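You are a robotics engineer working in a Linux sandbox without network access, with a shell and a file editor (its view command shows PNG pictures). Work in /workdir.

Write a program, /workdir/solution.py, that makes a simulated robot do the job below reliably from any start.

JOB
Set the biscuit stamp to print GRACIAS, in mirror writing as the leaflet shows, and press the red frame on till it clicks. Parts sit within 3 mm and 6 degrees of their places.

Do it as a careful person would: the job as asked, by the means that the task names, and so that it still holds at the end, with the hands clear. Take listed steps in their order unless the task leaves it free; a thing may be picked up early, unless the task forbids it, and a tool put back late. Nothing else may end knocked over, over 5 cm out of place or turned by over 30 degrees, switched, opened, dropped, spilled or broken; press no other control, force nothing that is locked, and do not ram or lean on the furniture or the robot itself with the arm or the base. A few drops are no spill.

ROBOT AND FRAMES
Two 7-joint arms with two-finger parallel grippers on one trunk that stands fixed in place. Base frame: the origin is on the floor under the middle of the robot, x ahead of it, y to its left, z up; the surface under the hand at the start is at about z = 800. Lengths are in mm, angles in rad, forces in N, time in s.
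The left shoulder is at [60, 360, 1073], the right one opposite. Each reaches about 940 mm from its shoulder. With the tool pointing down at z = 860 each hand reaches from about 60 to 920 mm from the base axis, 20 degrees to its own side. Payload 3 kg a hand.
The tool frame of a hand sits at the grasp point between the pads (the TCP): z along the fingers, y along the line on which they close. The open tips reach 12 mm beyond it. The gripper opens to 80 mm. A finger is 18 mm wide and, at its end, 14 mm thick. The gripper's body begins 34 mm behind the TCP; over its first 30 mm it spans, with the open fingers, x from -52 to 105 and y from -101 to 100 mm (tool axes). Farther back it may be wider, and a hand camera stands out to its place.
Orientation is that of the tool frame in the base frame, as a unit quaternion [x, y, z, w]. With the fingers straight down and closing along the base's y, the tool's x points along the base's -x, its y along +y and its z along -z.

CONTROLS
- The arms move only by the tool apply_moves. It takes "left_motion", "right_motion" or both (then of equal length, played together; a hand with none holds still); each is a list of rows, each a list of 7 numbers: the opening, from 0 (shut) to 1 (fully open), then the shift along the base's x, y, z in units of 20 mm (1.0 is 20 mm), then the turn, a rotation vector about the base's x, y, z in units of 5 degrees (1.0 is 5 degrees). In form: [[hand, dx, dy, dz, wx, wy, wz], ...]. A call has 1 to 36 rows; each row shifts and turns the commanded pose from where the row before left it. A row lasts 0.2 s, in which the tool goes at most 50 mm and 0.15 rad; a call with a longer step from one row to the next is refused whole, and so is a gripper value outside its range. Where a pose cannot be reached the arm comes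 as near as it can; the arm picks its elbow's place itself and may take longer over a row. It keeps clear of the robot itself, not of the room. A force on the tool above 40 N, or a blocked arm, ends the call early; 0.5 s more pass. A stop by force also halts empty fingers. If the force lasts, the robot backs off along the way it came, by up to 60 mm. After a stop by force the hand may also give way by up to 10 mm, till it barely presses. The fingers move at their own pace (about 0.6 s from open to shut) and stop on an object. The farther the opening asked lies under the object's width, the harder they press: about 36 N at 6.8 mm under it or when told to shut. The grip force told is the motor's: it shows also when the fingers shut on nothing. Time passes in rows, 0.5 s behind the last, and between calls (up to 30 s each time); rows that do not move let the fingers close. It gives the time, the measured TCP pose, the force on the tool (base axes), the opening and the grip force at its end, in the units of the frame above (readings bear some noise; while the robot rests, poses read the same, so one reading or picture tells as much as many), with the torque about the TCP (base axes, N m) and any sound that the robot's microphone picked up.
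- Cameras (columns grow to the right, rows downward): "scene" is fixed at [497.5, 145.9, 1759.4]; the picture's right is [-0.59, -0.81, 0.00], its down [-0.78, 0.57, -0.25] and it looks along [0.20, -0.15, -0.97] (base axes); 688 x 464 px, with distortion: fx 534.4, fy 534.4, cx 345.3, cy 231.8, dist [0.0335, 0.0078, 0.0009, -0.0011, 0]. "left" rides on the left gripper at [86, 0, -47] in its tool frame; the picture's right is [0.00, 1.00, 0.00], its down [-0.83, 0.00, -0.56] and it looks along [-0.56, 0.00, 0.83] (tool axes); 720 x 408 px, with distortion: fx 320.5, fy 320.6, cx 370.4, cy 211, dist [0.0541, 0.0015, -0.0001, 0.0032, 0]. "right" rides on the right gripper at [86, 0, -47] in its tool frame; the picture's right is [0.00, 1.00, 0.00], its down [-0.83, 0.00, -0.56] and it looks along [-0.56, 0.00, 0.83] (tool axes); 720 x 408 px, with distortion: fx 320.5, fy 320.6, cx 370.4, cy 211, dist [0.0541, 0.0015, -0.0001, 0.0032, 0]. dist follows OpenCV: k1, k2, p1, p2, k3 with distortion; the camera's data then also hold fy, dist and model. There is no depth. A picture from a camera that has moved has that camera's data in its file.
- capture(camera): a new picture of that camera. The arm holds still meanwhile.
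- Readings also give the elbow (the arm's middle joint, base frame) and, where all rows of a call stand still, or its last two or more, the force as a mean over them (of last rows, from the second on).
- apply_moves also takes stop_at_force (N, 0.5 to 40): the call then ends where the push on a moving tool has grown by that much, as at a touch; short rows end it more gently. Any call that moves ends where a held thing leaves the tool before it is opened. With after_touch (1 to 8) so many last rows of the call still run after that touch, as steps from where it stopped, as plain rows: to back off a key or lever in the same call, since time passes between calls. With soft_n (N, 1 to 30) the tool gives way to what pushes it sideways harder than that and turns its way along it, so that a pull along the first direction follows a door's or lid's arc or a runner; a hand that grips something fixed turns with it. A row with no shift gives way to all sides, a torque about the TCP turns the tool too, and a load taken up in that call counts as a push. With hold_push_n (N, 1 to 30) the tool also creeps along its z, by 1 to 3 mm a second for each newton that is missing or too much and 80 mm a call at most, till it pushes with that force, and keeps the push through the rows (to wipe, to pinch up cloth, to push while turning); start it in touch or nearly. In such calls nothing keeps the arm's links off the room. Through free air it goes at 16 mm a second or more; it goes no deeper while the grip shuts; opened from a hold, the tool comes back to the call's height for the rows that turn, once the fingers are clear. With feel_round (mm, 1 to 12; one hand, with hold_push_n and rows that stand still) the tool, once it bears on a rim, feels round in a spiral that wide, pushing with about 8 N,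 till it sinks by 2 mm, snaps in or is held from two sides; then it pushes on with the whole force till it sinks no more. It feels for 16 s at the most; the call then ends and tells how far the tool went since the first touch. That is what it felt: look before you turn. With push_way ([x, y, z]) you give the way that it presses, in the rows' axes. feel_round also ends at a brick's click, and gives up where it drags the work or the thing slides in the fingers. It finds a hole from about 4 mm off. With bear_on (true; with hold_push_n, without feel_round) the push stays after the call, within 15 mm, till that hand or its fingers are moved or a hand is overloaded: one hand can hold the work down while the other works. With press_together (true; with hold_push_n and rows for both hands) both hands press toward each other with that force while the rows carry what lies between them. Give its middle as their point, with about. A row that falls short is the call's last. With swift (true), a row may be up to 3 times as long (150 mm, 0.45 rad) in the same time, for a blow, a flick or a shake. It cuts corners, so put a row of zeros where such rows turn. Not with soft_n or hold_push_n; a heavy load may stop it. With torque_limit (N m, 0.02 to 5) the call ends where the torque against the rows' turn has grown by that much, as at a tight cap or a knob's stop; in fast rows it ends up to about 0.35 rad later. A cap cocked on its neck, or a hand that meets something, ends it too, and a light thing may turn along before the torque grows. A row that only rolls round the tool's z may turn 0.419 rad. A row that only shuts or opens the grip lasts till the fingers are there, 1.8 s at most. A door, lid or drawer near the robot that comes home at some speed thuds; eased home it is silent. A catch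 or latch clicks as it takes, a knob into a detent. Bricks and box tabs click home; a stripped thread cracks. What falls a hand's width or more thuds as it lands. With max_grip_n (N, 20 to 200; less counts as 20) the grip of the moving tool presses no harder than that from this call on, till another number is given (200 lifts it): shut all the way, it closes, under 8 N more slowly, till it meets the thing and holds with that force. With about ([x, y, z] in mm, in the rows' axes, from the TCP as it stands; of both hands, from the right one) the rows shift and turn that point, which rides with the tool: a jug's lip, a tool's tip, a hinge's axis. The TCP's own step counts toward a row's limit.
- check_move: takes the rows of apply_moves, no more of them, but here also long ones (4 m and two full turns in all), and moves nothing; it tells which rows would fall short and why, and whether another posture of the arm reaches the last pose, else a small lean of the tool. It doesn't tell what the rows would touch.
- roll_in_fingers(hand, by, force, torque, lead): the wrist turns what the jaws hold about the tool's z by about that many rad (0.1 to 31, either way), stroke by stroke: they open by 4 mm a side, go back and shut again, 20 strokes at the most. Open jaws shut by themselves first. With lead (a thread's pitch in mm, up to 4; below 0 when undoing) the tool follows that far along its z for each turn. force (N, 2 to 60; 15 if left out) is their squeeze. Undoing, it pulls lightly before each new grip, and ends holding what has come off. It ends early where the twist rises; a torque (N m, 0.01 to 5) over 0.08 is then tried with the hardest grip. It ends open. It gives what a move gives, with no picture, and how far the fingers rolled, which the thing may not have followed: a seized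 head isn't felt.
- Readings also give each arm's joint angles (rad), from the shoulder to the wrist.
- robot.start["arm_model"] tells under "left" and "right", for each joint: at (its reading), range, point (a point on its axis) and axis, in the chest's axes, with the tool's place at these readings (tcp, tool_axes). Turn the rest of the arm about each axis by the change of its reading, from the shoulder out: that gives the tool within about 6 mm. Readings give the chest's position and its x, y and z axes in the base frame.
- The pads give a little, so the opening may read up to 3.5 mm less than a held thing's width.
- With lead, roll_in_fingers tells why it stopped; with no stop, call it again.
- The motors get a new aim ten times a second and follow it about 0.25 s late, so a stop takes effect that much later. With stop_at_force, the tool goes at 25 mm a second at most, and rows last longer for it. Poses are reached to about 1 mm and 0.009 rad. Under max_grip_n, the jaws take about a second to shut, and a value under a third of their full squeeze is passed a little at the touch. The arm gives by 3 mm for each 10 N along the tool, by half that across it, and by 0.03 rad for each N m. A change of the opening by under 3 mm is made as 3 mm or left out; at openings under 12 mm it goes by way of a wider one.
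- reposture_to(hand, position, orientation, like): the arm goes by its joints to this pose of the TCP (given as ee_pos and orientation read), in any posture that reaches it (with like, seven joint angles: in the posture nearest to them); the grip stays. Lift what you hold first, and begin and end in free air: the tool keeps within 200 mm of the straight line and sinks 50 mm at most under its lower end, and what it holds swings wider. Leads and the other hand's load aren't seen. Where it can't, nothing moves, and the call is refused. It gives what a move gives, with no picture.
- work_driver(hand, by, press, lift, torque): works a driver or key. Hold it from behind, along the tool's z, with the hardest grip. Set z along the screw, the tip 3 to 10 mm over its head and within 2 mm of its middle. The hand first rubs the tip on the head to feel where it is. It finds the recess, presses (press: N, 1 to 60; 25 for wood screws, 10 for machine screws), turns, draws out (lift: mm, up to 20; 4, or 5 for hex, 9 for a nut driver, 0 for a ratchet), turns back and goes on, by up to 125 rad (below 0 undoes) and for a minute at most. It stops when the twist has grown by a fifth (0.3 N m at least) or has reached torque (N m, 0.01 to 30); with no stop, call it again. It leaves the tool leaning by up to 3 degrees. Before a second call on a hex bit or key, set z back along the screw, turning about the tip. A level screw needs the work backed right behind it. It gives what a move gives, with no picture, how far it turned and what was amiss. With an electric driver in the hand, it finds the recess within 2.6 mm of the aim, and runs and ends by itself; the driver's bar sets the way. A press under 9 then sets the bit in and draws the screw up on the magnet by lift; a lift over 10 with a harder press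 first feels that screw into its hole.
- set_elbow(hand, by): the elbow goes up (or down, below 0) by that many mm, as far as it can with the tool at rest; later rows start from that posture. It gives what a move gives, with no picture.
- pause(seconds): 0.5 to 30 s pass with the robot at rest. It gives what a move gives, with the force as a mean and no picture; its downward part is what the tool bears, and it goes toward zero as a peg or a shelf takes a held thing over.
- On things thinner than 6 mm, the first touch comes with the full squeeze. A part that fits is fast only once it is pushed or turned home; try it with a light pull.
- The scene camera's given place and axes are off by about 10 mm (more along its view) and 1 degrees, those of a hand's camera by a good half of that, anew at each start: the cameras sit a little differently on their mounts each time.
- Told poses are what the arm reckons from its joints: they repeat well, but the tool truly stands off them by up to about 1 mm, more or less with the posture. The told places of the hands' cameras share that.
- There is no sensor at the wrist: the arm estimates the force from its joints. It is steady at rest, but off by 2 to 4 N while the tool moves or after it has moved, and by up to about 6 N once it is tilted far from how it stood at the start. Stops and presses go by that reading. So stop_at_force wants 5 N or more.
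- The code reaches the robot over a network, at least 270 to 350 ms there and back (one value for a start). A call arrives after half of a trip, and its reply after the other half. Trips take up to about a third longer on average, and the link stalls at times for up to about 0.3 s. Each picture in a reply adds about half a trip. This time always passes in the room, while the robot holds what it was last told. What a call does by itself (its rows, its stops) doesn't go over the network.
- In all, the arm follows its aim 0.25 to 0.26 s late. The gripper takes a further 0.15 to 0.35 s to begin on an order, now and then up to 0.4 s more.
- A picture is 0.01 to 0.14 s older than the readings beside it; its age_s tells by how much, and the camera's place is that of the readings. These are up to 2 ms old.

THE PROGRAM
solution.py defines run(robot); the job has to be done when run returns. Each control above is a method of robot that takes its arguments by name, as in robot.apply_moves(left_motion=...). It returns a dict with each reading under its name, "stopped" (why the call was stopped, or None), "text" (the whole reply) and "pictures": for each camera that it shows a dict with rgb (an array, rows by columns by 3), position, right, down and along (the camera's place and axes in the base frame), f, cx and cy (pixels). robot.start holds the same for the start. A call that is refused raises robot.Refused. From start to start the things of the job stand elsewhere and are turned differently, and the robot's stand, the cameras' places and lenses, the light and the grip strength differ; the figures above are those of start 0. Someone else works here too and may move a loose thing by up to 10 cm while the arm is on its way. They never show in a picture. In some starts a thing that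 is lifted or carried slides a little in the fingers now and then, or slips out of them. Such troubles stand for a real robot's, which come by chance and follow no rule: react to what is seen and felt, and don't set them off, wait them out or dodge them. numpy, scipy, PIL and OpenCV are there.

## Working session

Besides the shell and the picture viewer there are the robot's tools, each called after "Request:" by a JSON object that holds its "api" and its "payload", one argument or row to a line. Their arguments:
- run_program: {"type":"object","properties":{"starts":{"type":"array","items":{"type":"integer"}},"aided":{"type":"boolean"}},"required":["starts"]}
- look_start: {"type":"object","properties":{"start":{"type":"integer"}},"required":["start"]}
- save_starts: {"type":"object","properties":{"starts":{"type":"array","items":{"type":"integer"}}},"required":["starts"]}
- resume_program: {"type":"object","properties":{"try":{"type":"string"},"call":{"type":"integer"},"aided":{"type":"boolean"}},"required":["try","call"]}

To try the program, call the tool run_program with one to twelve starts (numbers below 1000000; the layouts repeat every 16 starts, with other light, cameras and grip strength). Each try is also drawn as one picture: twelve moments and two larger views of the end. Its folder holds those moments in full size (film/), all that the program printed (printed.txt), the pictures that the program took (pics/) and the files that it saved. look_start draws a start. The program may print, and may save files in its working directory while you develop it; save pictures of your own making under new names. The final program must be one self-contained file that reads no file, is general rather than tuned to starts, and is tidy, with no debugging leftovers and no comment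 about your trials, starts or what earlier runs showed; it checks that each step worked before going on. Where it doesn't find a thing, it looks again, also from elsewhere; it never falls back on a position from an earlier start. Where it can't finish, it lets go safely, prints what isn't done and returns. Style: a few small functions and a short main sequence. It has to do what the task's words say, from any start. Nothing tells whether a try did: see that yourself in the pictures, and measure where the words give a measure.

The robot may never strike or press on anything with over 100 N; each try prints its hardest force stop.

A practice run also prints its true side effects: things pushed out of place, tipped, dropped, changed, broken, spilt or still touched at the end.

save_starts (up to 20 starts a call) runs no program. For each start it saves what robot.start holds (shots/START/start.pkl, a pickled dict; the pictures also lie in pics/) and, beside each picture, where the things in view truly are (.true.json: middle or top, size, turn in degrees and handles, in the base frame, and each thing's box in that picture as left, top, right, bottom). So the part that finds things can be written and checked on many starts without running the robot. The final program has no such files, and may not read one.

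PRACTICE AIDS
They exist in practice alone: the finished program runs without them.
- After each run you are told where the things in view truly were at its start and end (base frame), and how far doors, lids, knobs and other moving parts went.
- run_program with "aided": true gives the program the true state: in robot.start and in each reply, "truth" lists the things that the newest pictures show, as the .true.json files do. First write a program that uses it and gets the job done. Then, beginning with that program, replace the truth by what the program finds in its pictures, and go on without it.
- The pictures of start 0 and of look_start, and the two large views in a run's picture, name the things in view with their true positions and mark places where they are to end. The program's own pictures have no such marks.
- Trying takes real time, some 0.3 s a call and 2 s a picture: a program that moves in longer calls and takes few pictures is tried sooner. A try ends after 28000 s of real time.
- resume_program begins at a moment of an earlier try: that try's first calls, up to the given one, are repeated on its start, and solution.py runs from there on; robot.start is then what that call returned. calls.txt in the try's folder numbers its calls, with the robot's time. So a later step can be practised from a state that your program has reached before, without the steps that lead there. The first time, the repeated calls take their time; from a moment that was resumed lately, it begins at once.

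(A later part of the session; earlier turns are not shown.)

```bash
cd /workdir && ls && wc -l src/*
```

```text
dbg.py
devlib.py
fake.py
letters.pkl
m1.pkl
m1.py
m2.py
meas.py
mk.sh
mkx.sh
off.py
pics
runs
shots
solution.py
src
src_v1
start0
t1.py
t10.py
t11.py
t12.py
t13.py
t14.py
t15.py
t16.py
t17.py
t18.py
t2.py
t3.py
t4.py
t5.py
t6.py
t7.py
t8.py
t9.py
things
things.pkl
tools.py
v
   90 src/a_geom.py
  224 src/b_view.py
  246 src/c_find.py
   17 src/c_find0.py
   75 src/core0.py
  269 src/d_arm.py
  152 src/e_plan.py
  350 src/f_job.py
   21 src/x_elbow.py
   24 src/x_state.py
   54 src/x_survey.py
   22 src/x_try.py
   45 src/z_dev.py
 1589 total
```

```bash
cd /workdir && cat src/a_geom* src/b_view*
```

```text
"""Set the biscuit stamp to GRACIAS and press its frame on.

Lengths are in mm, angles in degrees, and poses are 4 x 4 matrices in the base frame.
"""
from collections import namedtuple
from copy import copy
from itertools import product

import cv2
import numpy as np
from numpy.linalg import inv, norm
from scipy.spatial.transform import Rotation

WORD = "GRACIAS"
TABLE = 800.0
ROUNDS = 6


class Trouble(Exception):
    """A step did not go as planned."""


# ---------------------------------------------------------------- geometry

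def shift(x=0.0, y=0.0, z=0.0):
    T = np.eye(4)
    T[:3, 3] = x, y, z
    return T


def turn(x=0.0, y=0.0, z=0.0):
    T = np.eye(4)
    T[:3, :3] = cv2.Rodrigues(np.radians([x, y, z]))[0]
    return T


def placed(T, point):
    """The orientation of T at another point."""
    return shift(*(point - T[:3, 3])) @ T


def nudged(T, step):
    """T shifted by step[:3] and turned about its origin by step[3:], in base axes."""
    return placed(turn(*step[3:]) @ T, T[:3, 3] + step[:3])


def step_between(A, B):
    spin = Rotation.from_matrix(B[:3, :3] @ A[:3, :3].T).as_rotvec()
    return np.r_[B[:3, 3] - A[:3, 3], np.degrees(spin)]


def apply(T, points):
    return np.asarray(points) @ T[:3, :3].T + T[:3, 3]


def dot(a, b):
    return (a * b).sum(-1, keepdims=True)


def unit(a):
    return a / norm(a, axis=-1, keepdims=True)


def lean_of(T):
    """The angle between the z axis of T and straight up."""
    return np.degrees(np.arccos(np.clip(T[2, 2], -1, 1)))


def box(x, y, z0, z1):
    return (-x, -y, z0), (x, y, z1)


def walls(x, y, inner_x, inner_y, z0, z1):
    """The four boxes round an opening."""
    return [((-x, -y, z0), (x, -inner_y, z1)), ((-x, inner_y, z0), (x, y, z1)),
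            ((-x, -y, z0), (-inner_x, y, z1)), ((inner_x, -y, z0), (x, y, z1))]


def corners(boxes):
    return np.array([c for low, high in boxes for c in product(*zip(low, high))], float)


def lattice(low, high, gap):
    """Points on the faces of a box."""
    axes = [np.linspace(a, b, int(np.ceil((b - a) / gap)) + 1) for a, b in zip(low, high)]
    points = np.array(list(product(*axes)))
    return points[((points == low) | (points == high)).any(1)]


DOWN = turn(y=180)


# ---------------------------------------------------------------- pictures

def sample(image, uv):
    maps = uv.reshape(-1, uv.shape[-2], 2).astype(np.float32)
    values = cv2.remap(image, maps, None, cv2.INTER_LINEAR, borderMode=cv2.BORDER_REPLICATE)
    return values.reshape(uv.shape[:-1] + image.shape[2:])


def told_pose(picture):
    u, _, vt = np.linalg.svd(np.array([picture[k] for k in ("right", "down", "along")]).T)
    T = shift(*picture["position"])
    T[:3, :3] = u @ vt
    return T


class Camera:
    """A camera, with the corrections for its place and its colour cast."""

    FIRMNESS = (0.3, 0.3, 0.3, 2, 2, 2)

    def __init__(self, robot, name):
        self.robot, self.name, self.mount, self.cast = robot, name, np.eye(4), 0.0

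    def look(self):
        return View(self, self.robot.capture(camera=self.name)["pictures"][self.name])


class View:
    """One picture with its geometry."""

    FIRMNESS = (2, 2, 2, 12, 12, 12)

    def __init__(self, camera, picture):
        self.camera, self.told, self.mount = camera, told_pose(picture), np.eye(4)
        self.focal = np.array([picture["f"], picture["fy"]])
        self.centre = np.array([picture["cx"], picture["cy"]])
        self.dist = picture["dist"]
        self.image = cv2.GaussianBlur(picture["rgb"].astype(np.float32), (0, 0), 0.6)
        log = np.log(self.image + 8)
        self.blue = log[..., 2] - log[..., 1]
        self.warmth = log[..., 0] - log[..., 1] + 0.6 * self.blue
        self.maps = {}
        self.uncover()

    def map(self, colour):
        if (colour, self.camera.cast) not in self.maps:
            self.maps[colour, self.camera.cast] = colour(self).astype(np.float32)
        return self.maps[colour, self.camera.cast]

    @property
    def pose(self):
        return self.told @ self.camera.mount @ self.mount

    def project(self, points):
        local = apply(inv(self.pose), points)
        x, y = (local[..., i] / np.maximum(local[..., 2], 1) for i in (0, 1))
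        k1, k2, p1, p2, k3 = self.dist
        r2 = np.minimum(x * x + y * y, 4)
        gain = 1 + r2 * (k1 + r2 * (k2 + r2 * k3))
        return self.centre + self.focal * np.stack([x * gain + 2 * p1 * x * y + p2 * (r2 + 2 * x * x),
                                                    y * gain + 2 * p2 * x * y + p1 * (r2 + 2 * y * y)], -1)

    def uncover(self):
        self.open = np.pad(np.ones(np.subtract(self.blue.shape, 8), np.float32), 4)

    def cover(self, points):
        """Mark the outline of these points as not to be looked at."""
        outline = cv2.convexHull(self.project(points).clip(-3000, 3000).astype(np.int32))
        cv2.fillConvexPoly(self.open, outline, 0)

    def shows(self, uv):
        return sample(self.open, uv) > 0.99


def ramp(values, low, high):
    return np.clip((values - low) / (high - low), 0, 1)


def green(view):
    return ramp(view.warmth - view.camera.cast, -0.2, -0.4)


def scarlet(view):
    return ramp(view.warmth - view.camera.cast, 0.4, 0.7)


def foreign(view):
    """Neither board nor table; nan where the frame is in the way."""
    colour = (1 - green(view)) * ramp(view.warmth - view.camera.cast, 0.2, 0.1)
    return np.where(scarlet(view) > 0.3, np.nan, colour)


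def pale(view):
    return foreign(view) * ramp(view.blue, -0.45, -0.3)


def dark(view):
    return -view.image.mean(2)


def grid(xs, ys, z):
    return np.stack(np.broadcast_arrays(xs[:, None], ys[None], z), -1).astype(float)


# ---------------------------------------------------------------- fitting shapes to edges

def ring(x, y, z, middle=0.0):
    points = [(middle + i * x, j * y, z) for i, j in ((-1, -1), (1, -1), (1, 1), (-1, 1))]
    return [(points[i - 1], points[i]) for i in range(4)]


def posts(x, y, z0, z1):
    return [((i, j, z0), (i, j, z1)) for i in (-x, x) for j in (-y, y)]


class Shape:
    """The boxes that make up a part, and points along the edges that show in the given tone."""

    def __init__(self, boxes, edges, gap, tone=lambda view: view.image):
        self.boxes, self.corners, self.tone = np.array(boxes, float), corners(boxes), tone
        points, ways = [], []
        for a, b in np.array(edges, float):
            count = max(2, round(norm(b - a) / gap))
            points += list(np.linspace(a, b, count + 2)[1:-1])
            ways += [(b - a) / norm(b - a)] * count
        self.points, self.ways = np.array(points), np.array(ways)


class Thing:
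    def __init__(self, shape, pose, letter=None):
        self.shape, self.pose, self.letter = shape, pose, letter

    @property
    def place(self):
        return self.pose[:3, 3]

    def hides(self, points, eye):
        T = inv(self.pose)
        points = apply(T, points)[:, None]
        ray = apply(T, eye) - points + 1e-9
        a, b = (self.shape.boxes[:, 0] + 0.15 - points) / ray, (self.shape.boxes[:, 1] - 0.15 - points) / ray
        enter, leave = np.minimum(a, b).max(2), np.maximum(a, b).min(2)
        return ((leave > np.maximum(enter, 0)) & (enter < 1)).any(1)


BOARD = Shape([box(220, 140, -11.5, -0.5)], ring(220, 140, -0.5) + ring(220, 140, -11), 10, lambda v: 150 * v.warmth)
LEAFLET = Shape([box(210, 163, -1, 0)], ring(210, 163, 0), 10, lambda v: 150 * v.warmth)
TILE = Shape([box(8.9, 12.9, 0.1, 11), box(8.9, 10.9, 10, 21)],
             ring(8.9, 12.9, 0.1) + ring(8.9, 12.95, 11)[1::2] + ring(8.9, 10.95, 21)
             + posts(8.95, 12.95, 0, 11) + posts(8.95, 10.95, 11, 21), 1.5)
BLOCK = Shape([box(95, 28, -39, -12)] + walls(81, 17.5, 75.5, 13.5, -13, 0)
              + [((22 * i + 9.5, -17, -13), (22 * i + 12.5, 17, 0)) for i in range(-3, 3)],
              ring(81, 17.5, 0) + ring(81, 17.5, -12) + posts(81, 17.5, -12, 0)
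              + [edge for i, z in product(range(-3, 4), (0, -9)) for edge in ring(9.5, 13.5, z, 22 * i)], 2)
TRAY = Shape([box(95, 28, -39, -12), box(81, 17.5, -13, -0.1)], ring(81, 17.5, 0), 3, lambda v: 150 * v.blue)
FRAME = Shape(walls(85.5, 22.3, 77, 12.5, 16, 19.5) + walls(85.5, 22.3, 82.5, 19.5, 0, 17),
              ring(85.5, 22.3, 0) + ring(85.5, 22.3, 19.5) + posts(85.5, 22.3, 0, 19.5)
              + ring(77, 12.5, 19.5) + ring(77, 12.5, 16), 3)


def edge_offsets(image, uv, normal, reach):
    """How far along each normal the nearest clear edge lies, and whether there is one."""
    steps = np.arange(-reach - 1, reach + 1.01, 0.5)
    line, side = uv[:, None] + normal[:, None] * steps[:, None], normal[:, None, ::-1] * (-1.2, 1.2)
    profile = sum(sample(image, line + k * side) for k in (-1, 0, 1)).reshape(len(uv), len(steps), -1) / 3
    slope, steps = norm(profile[:, 2:] - profile[:, :-2], axis=2), steps[2:-2]
    a, b, c = slope[:, :-2], slope[:, 1:-1], slope[:, 2:]
    merit = np.where((b >= a) & (b >= c) & (b > 4), np.minimum(b, 25) * np.exp(-(steps / reach) ** 2), 0)
    best = np.arange(len(uv)), merit.argmax(1)
    a, b, c = a[best], b[best], c[best]
    return steps[best[1]] + 0.25 * (a - c) / np.minimum(a - 2 * b + c, -1e-6), merit[best] > 0


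def edge_terms(thing, view, reach, others):
    """Offsets of a thing's edges in a picture, and how they change as the thing moves."""
    points = apply(thing.pose, thing.shape.points)
    uv = view.project(points)
    seen = view.shows(uv)
    for other in [thing] + [o for o in others if o is not thing]:
        seen[seen] = ~other.hides(points[seen], view.pose[:3, 3])
    if not seen.any():
        return np.zeros((0, 3)), np.zeros((0, 3)), np.zeros(0), 0
    points, uv = points[seen], uv[seen]
    slopes = (view.project(points[:, None] + 0.1 * np.eye(3)) - uv[:, None]) / 0.1
    along = np.einsum("ni,nij->nj", thing.shape.ways[seen] @ thing.pose[:3, :3].T, slopes)
    normal = along[:, ::-1] * (1, -1) / norm(along, axis=1)[:, None]
    offset, found = edge_offsets(thing.shape.tone(view), uv, normal, reach)
    return points[found], np.einsum("nij,nj->ni", slopes, normal)[found], offset[found], len(points)


def fit(things, views, reaches, others=(), cameras=(), firmness=(0.1, 0.1, 0.1, 0.05, 0.05, 0.05)):
    """Move things, and the mounts of these cameras or views, till the edges lie on those in the pictures.

    Returns the share of the edge points that then agree.
    """
    first = [t.pose for t in things]
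    prior = np.r_[np.tile(firmness, len(things)), np.ravel([c.FIRMNESS for c in cameras])] ** 2
    for reach in reaches:
        rows, offsets, total = [], [], 0
        for (i, thing), view in product(enumerate(things), views):
            points, slope, offset, count = edge_terms(thing, view, reach, others)
            row = np.zeros((len(points), len(things) + len(cameras), 6))
            row[:, i] = np.c_[slope, np.radians(np.cross(points - thing.place, slope))]
            for j, camera in enumerate(cameras, len(things)):
                if camera in (view, view.camera):
                    axes, eye = view.pose[:3, :3], view.pose[:3, 3]
                    row[:, j] = -np.c_[slope @ axes, np.radians(np.cross(points - eye, slope)) @ axes]
            rows.append(row.reshape(len(points), len(prior)))
            offsets.append(offset)
            total += count
        J, offset = np.concatenate(rows), np.concatenate(offsets)
        gone = np.concatenate([step_between(T, t.pose) for T, t in zip(first, things)]
                              + [step_between(np.eye(4), c.mount) for c in cameras])
        step = np.zeros(len(prior))
        for _ in range(6):
            weight = 1 / (1 + ((offset - J @ step) / max(0.4, reach / 3)) ** 2)
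            step = np.linalg.solve(J.T @ (J * weight[:, None]) + np.diag(prior), J.T @ (weight * offset) - prior * gone)
        for thing, part in zip(things, step.reshape(-1, 6)):
            thing.pose = nudged(thing.pose, part)
        for camera, part in zip(cameras, step.reshape(-1, 6)[len(things):]):
            camera.mount = camera.mount @ nudged(np.eye(4), part)
    return (abs(offset - J @ step) < 0.8).sum() / (total + 20)
```

```bash
cd /workdir && cat src/c_find.py
```

```text
# ---------------------------------------------------------------- finding things

CLOSE = (8, 6, 4, 3, 2, 2)  # how many pixels edges are sought, step by step, in a close picture


def gather(views, colour, points):
    """How much each point has a colour in each view; nan where it does not show."""
    uvs = [view.project(points) for view in views]
    return np.array([np.where(v.shows(uv), sample(v.map(colour), uv), np.nan) for v, uv in zip(views, uvs)])


def mean_of(values, weights=1.0):
    weights = np.isfinite(values) * weights
    return (np.nan_to_num(values) * weights).sum(0) / np.maximum(weights.sum(0), 1e-6)


def mostly(values):
    """A mean over views in which the few that say no count for more."""
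    return mean_of(values, 1 / (np.nan_to_num(values) + 0.25))


def find_board(views):
    """The green board, with its y axis toward the leaflet."""
    points = grid(np.arange(200, 1200, 2), np.arange(-700, 700, 2), TABLE + 12)
    mask = cv2.morphologyEx(np.uint8(mean_of(gather(views, green, points)) > 0.5), cv2.MORPH_OPEN, disc(2))
    outlines = cv2.findContours(mask, cv2.RETR_EXTERNAL, cv2.CHAIN_APPROX_SIMPLE)[0]
    (j, i), size, angle = cv2.minAreaRect(max(outlines, key=cv2.contourArea))
    yaw = 90 - angle if size[0] > size[1] else -angle
    poses = [shift(*points[round(i), round(j)]) @ turn(z=yaw + half) for half in (0, 180)]
    beyond = grid(np.arange(-150, 150, 10), np.arange(200, 280, 10), 30)
    return Thing(BOARD, max(poses, key=lambda T: mean_of(gather(views, pale, apply(T, beyond))).mean()))


def calibrate(views, cameras):
    """Find the board, and correct the cameras till all views agree on it."""
    board = find_board([view for view in views if view.camera.name != "scene"])
    fit([board], views, (30, 20, 12, 6, 3, 2, 2), cameras=cameras, firmness=(0.01, 0.01, 3, 10, 10, 0.01))
    fit([board], views, (3, 2, 2), cameras=views, firmness=(10, 10, 10, 30, 30, 30))
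    top = apply(board.pose, grid(np.arange(-200, 200, 10), np.arange(-120, 120, 10), 0))
    for camera in cameras:
        camera.cast = np.nanmedian(gather([v for v in views if v.camera is camera], lambda v: v.warmth, top)) + 0.53
    return board


def best_fit(shape, guesses, views, reaches, others=(), **options):
    """The best of the fits from several first guesses, and the share of its edges that agree."""
    things = [Thing(shape, T) for T in guesses]
    return max(((t, fit([t], views, reaches, others, **options)) for t in things), key=lambda pair: pair[1])


def find_leaflet(views, board):
    """The leaflet, which leans back from a foot behind the board."""
    def standing(x, y):
        return board.pose @ shift(x, y, -9) @ turn(52.4) @ shift(0, 163)

    def contrast(T, inside, outside):
        return np.subtract(*(mean_of(gather(views, pale, apply(T, points))).mean() for points in (inside, outside)))

    foot, sides = grid(np.arange(-160, 160, 8), np.arange(2, 8, 2), 0), grid(np.array([-1, 1]), np.arange(-160, -60, 4), 0)
    y = max(range(140, 260, 3), key=lambda y: contrast(standing(0, y), foot - (0, 163, 0), -foot - (0, 163, 0)))
    x = max(range(-90, 90, 3), key=lambda x: contrast(standing(x, y), sides * (206, 1, 1), sides * (214, 1, 1)))
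    leaflet = Thing(LEAFLET, standing(x, y))
    fit([leaflet], views, (5, 3, 2, 2), [board], firmness=(0.3, 0.3, 10, 10, 10, 0.3))
    return leaflet


def surface(board, points):
    """The height of the board or the table under each point."""
    return board.place[2] - 12 * (abs(apply(inv(board.pose), points)[..., :2]) > (220, 140)).any(-1)


def table_map(views, colour, board, leaflet, height, gap, width):
    """A map, in the board's axes, of the things of a colour that reach this height and are under this width."""
    points = apply(board.pose, grid(np.arange(-420, 420, gap), np.arange(-380, 220, gap), 0))
    points[..., 2] = surface(board, points) + height
    local = apply(inv(leaflet.pose), points)
    shown = gather(views, colour, points)
    blank = (local[..., 2] < 2) & (abs(local[..., 0]) < 212) | (np.isfinite(shown).sum(0) < 2)
    colours = np.where(blank, 1, mostly(shown)).astype(np.float32)
    return cv2.morphologyEx(colours, cv2.MORPH_TOPHAT, np.ones((width // gap + 1,) * 2)) * ~blank, points


def find_bar(colours, points, length, width):
    """The pose, on the table, of the rectangle that stands out best on a map with 2 mm cells."""
    best = -1, None
    for yaw in range(0, 180, 3):
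        along, across, _ = np.moveaxis(abs(apply(turn(z=-yaw), grid(*[np.arange(-110, 111, 2)] * 2, 0))), -1, 0)
        inner = (along < length / 2) & (across < width / 2)
        outer = (along < length / 2 + 10) & (across < width / 2 + 10) & ~inner
        scores = cv2.filter2D(colours, -1, inner / inner.sum() - 0.7 * outer / outer.sum())
        if scores.max() > best[0]:
            best = scores.max(), shift(*points[np.unravel_index(scores.argmax(), scores.shape)][:2], TABLE) @ turn(z=yaw)
    way = points[1, 0] - points[0, 0]
    return best[1] @ turn(z=np.degrees(np.arctan2(way[1], way[0])))


def find_block(views, board, leaflet, others):
    T = find_bar(*table_map(views, foreign, board, leaflet, 18, 2, 90), 190, 56)
    guesses = [T @ shift(z=z) @ turn(y=tilt) for z, tilt in ((39, 0), (51, 0), (48, 5), (48, -5))]
    block = Thing(BLOCK, best_fit(TRAY, guesses, views, (10, 6, 4, 3, 2), others)[0].pose)
    return block, fit([block], views, (2, 1.5, 1.5), others)


def find_frame(views, board, leaflet, others):
    T = find_bar(*table_map(views, scarlet, board, leaflet, 15, 2, 80), 171, 44)
    rests = (0, 0, 0), (12, 0, 0), (7, 16, 0), (7, -16, 0), (8, 0, 7), (8, 0, -7)
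    guesses = [T @ shift(0, y, z) @ turn(a, b) for y, (z, a, b) in product((-4, 0, 4), rests)]
    return best_fit(FRAME, guesses, views, (5, 4, 3, 2, 1.5, 1.5), others)


# ---------------------------------------------------------------- letter tiles

def arc(x, y, rx, ry, first, last):
    angles = np.radians(np.linspace(first, last, 24))
    return list(np.c_[x + rx * np.cos(angles), y + ry * np.sin(angles)])


BOWL = [(4.6, -8.2), (4.6, 8.1)] + arc(-1, 3.75, 4.2, 4.35, 90, 270) + [(4.6, -0.6)]
HOOK = [(-4.5, 5.3), (-2.5, 7.5), (0, 8), (3, 7.4), (4.8, 4.3), (4, 1.5), (0, 0)]
STROKES = {  # the middle lines of the mirrored letters, as seen from above
    "G": [arc(0, 0, 6, 8.2, 135, -180) + [(0, -0.5)]],
    "R": [BOWL, [(-0.4, -1), (-5.7, -8.2)]],
    "A": [[(-6.1, -8.2), (0, 8.2), (6.2, -8.2)], [(-4, -2.8), (4, -2.8)]],
    "C": [arc(-0.5, 0, 6, 8.2, 135, -135)],
    "I": [[(0, -8), (0, 8)], [(-3, 8.1), (3, 8.1)], [(-3, -8.1), (3, -8.1)]],
    "S": [HOOK, np.negative(HOOK)],
    "U": [[(5.1, 8.1)] + arc(0, -3, 5.1, 5.4, 0, -180) + [(-5.1, 8.1)]],
    "P": [BOWL],
    "E": [[(-5, 8.1), (4.8, 8.1), (4.8, -8.1), (-5, -8.1)], [(4.8, 0), (-3.3, 0)]],
}
REVERSIBLE = ("I", "S")
FACE = grid(np.arange(-9.5, 9.6, 0.5), np.arange(-11.5, 11.6, 0.5), 22.2)
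RESTS = [turn(), turn(y=90), turn(y=-90), turn(90), turn(-90), turn(180)]
MIDDLE = np.array([0, 0, 10.5])


def glyph(letter):
    lines = [np.int32(np.array(line)[:, ::-1] * 10 + (100, 80)) for line in STROKES[letter]]
    return cv2.GaussianBlur(cv2.polylines(np.zeros((161, 201), np.float32), lines, False, 1, 26), (0, 0), 8)[::5, ::5].copy()


GLYPHS = {letter: glyph(letter) for letter in STROKES}


def read_letter(tile, views, others):
    """Give a tile the letter on its face, and turn it so that this stands along its y axis.

    Returns how much the face speaks for the tile's pose: above zero for a clear letter, below for a blank.
    """
    keys = [(letter, way) for letter, way in product(GLYPHS, (1, -1)) if way == 1 or letter not in REVERSIBLE]
    points, scores, weights = apply(tile.pose, FACE), [np.zeros(len(keys))], [1e-6]
    for view, face in zip(views, gather(views, dark, points)):
        ray = view.pose[:3, 3] - tile.place
        facing = unit(ray) @ tile.pose[:3, 2]
        hidden = any(o.hides(points[::19, ::23].reshape(-1, 3), view.pose[:3, 3]).mean() > 0.3 for o in others)
        if facing > 0.3 and np.isfinite(face).all() and not hidden:
            scores.append([cv2.matchTemplate(np.float32(face[::way, ::way]), GLYPHS[letter], cv2.TM_CCOEFF_NORMED).max()
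                           for letter, way in keys])
            weights.append((facing * view.focal[0] / norm(ray)) ** 2)
    matches = np.average(scores, 0, weights)
    if matches.max() > 0.65:
        tile.letter, way = keys[matches.argmax()]
        tile.pose = tile.pose @ turn(z=90 - 90 * way)
    return 0.5 * min(sum(weights), 1) * (matches.max() - 0.55)


def tile_spots(views, board, leaflet, others):
    """Poses, with their yaw up to a quarter turn, of the small pale things on board and table."""
    colours, points = table_map(views, pale, board, leaflet, 15, 1, 44)
    known = Relief().among(others)
    colours[known.under(points, known.narrow) > TABLE] = 0
    strength = cv2.GaussianBlur(cv2.morphologyEx(colours, cv2.MORPH_OPEN, disc(5)), (0, 0), 6)
    spots = []
    for i, j in np.argwhere((strength > 0.45) & (strength == cv2.dilate(strength, disc(13)))):
        patch = cv2.GaussianBlur(cv2.getRectSubPix(colours, (41, 41), (float(j), float(i))), (0, 0), 1)
        slope = np.dot((1, 1j), np.reshape(np.gradient(patch), (2, -1)))
        yaw = np.angle((abs(slope) ** 2 * np.exp(4j * np.angle(slope))).sum(), deg=True) / 4
        spots.append(placed(board.pose, points[i, j]) @ turn(z=yaw))
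    return spots


def resting(T, point, height):
    """A tile turned like T, with its middle over the point and its lowest corner at this height."""
    middle, lowest = T[:3, :3] @ MIDDLE, (TILE.corners @ T[2, :3]).min()
    return placed(T, np.r_[point[:2] - middle[:2], height - lowest])


def settled(T):
    """How a tile that is let go at this pose comes to rest: tipped onto its nearest face."""
    axis = abs(T[2, :3]).argmax()
    tip = Rotation.align_vectors([(0, 0, 1)], [T[:3, axis] * np.sign(T[2, axis])])[0].as_rotvec()
    lowest = min(apply(T, TILE.corners), key=lambda corner: corner[2])
    return shift(*lowest) @ turn(*np.degrees(tip)) @ shift(*-lowest) @ T


def find_tile(spot, views, board, others):
    """The tile at a spot: standing if that fits, else lying, else leaning on something; or None."""
    point = spot[:3, 3]
    heights = {surface(board, point + (x, y, 0)) for x, y in product((-14, 14), repeat=2)}
    standing = [turn(z=yaw) @ rest for rest in RESTS[::5] for yaw in range(0, 180, 30)]
    lying = [turn(z=yaw) @ rest for rest in RESTS[1:4:2] for yaw in range(0, 360, 30)]
    leaning = [turn(*lean) @ T for T in standing[:6] + lying[::3] for lean in ((28, 0), (-28, 0), (0, 28), (0, -28))]
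    best = 0.62, None
    for turns, firmness in ((standing[:6:3], 1), (standing + lying, 1), (leaning, 0.05)):
        for T, height in product(turns, heights):
            tile = Thing(TILE, resting(spot @ T, point, height))
            agreement = fit([tile], views, (5, 4, 3, 2, 1.5), others, firmness=(0.1, 0.1, firmness, firmness, firmness, 0.05))
            if agreement > best[0] - 0.2:
                best = max(best, (agreement + read_letter(tile, views, others), tile), key=lambda pair: pair[0])
        if best[0] > 0.76:
            break
    return best


def tile_at(pose, views, others):
    """The tile that stands at this pose, if there is one."""
    tile = Thing(TILE, pose)
    agreement = fit([tile], views, (3, 2), others, firmness=(3,) * 6)
    merit = agreement + read_letter(tile, views, others)
    note('  pocket', tile.letter, agreement, merit, step_between(pose, tile.pose))
    return tile if tile.letter and merit > 0.45 else None


def bare_relief(board, leaflet, relief):
    """The relief with board and leaflet on it."""
    relief.add(apply(board.pose, BOARD.corners))
    for y in range(-163, 163, 4):
        relief.add(apply(leaflet.pose, corners([((-211, y, 0), (211, y + 4, 0))])))
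    relief.add(apply(leaflet.pose, corners([((-211, 163, 0), (211, 163, -90))])))
    return relief


def find_relief(views, board, leaflet, things):
    """All that stands about but for these things: what is small counts as low, what is wide or unseen as tall."""
    relief, movable = Relief(), Relief().among([*things, leaflet])
    cells = grid(*(low + np.arange(2, size, 4) for low, size in zip(Relief.CORNER, Relief.SIZE)), TABLE)
    filled = movable.under(cells, movable.wide) == TABLE
    for level, width, overhang, height in ((16, 3, 0, 44), (45, 13, 2, 120)):
        points = cells + (0, 0, level)
        unseen = ~np.any([view.shows(view.project(points)) for view in views], 0)
        filled &= (mostly(gather(views, foreign, points)) > 0.45) | unseen
        filled = cv2.dilate(cv2.erode(np.uint8(filled), np.ones((width, width))), np.ones((width + 2 * overhang,) * 2)) > 0
        relief.heights[np.kron(filled, np.ones((4, 4), bool))] = TABLE + height
    return bare_relief(board, leaflet, relief)
```

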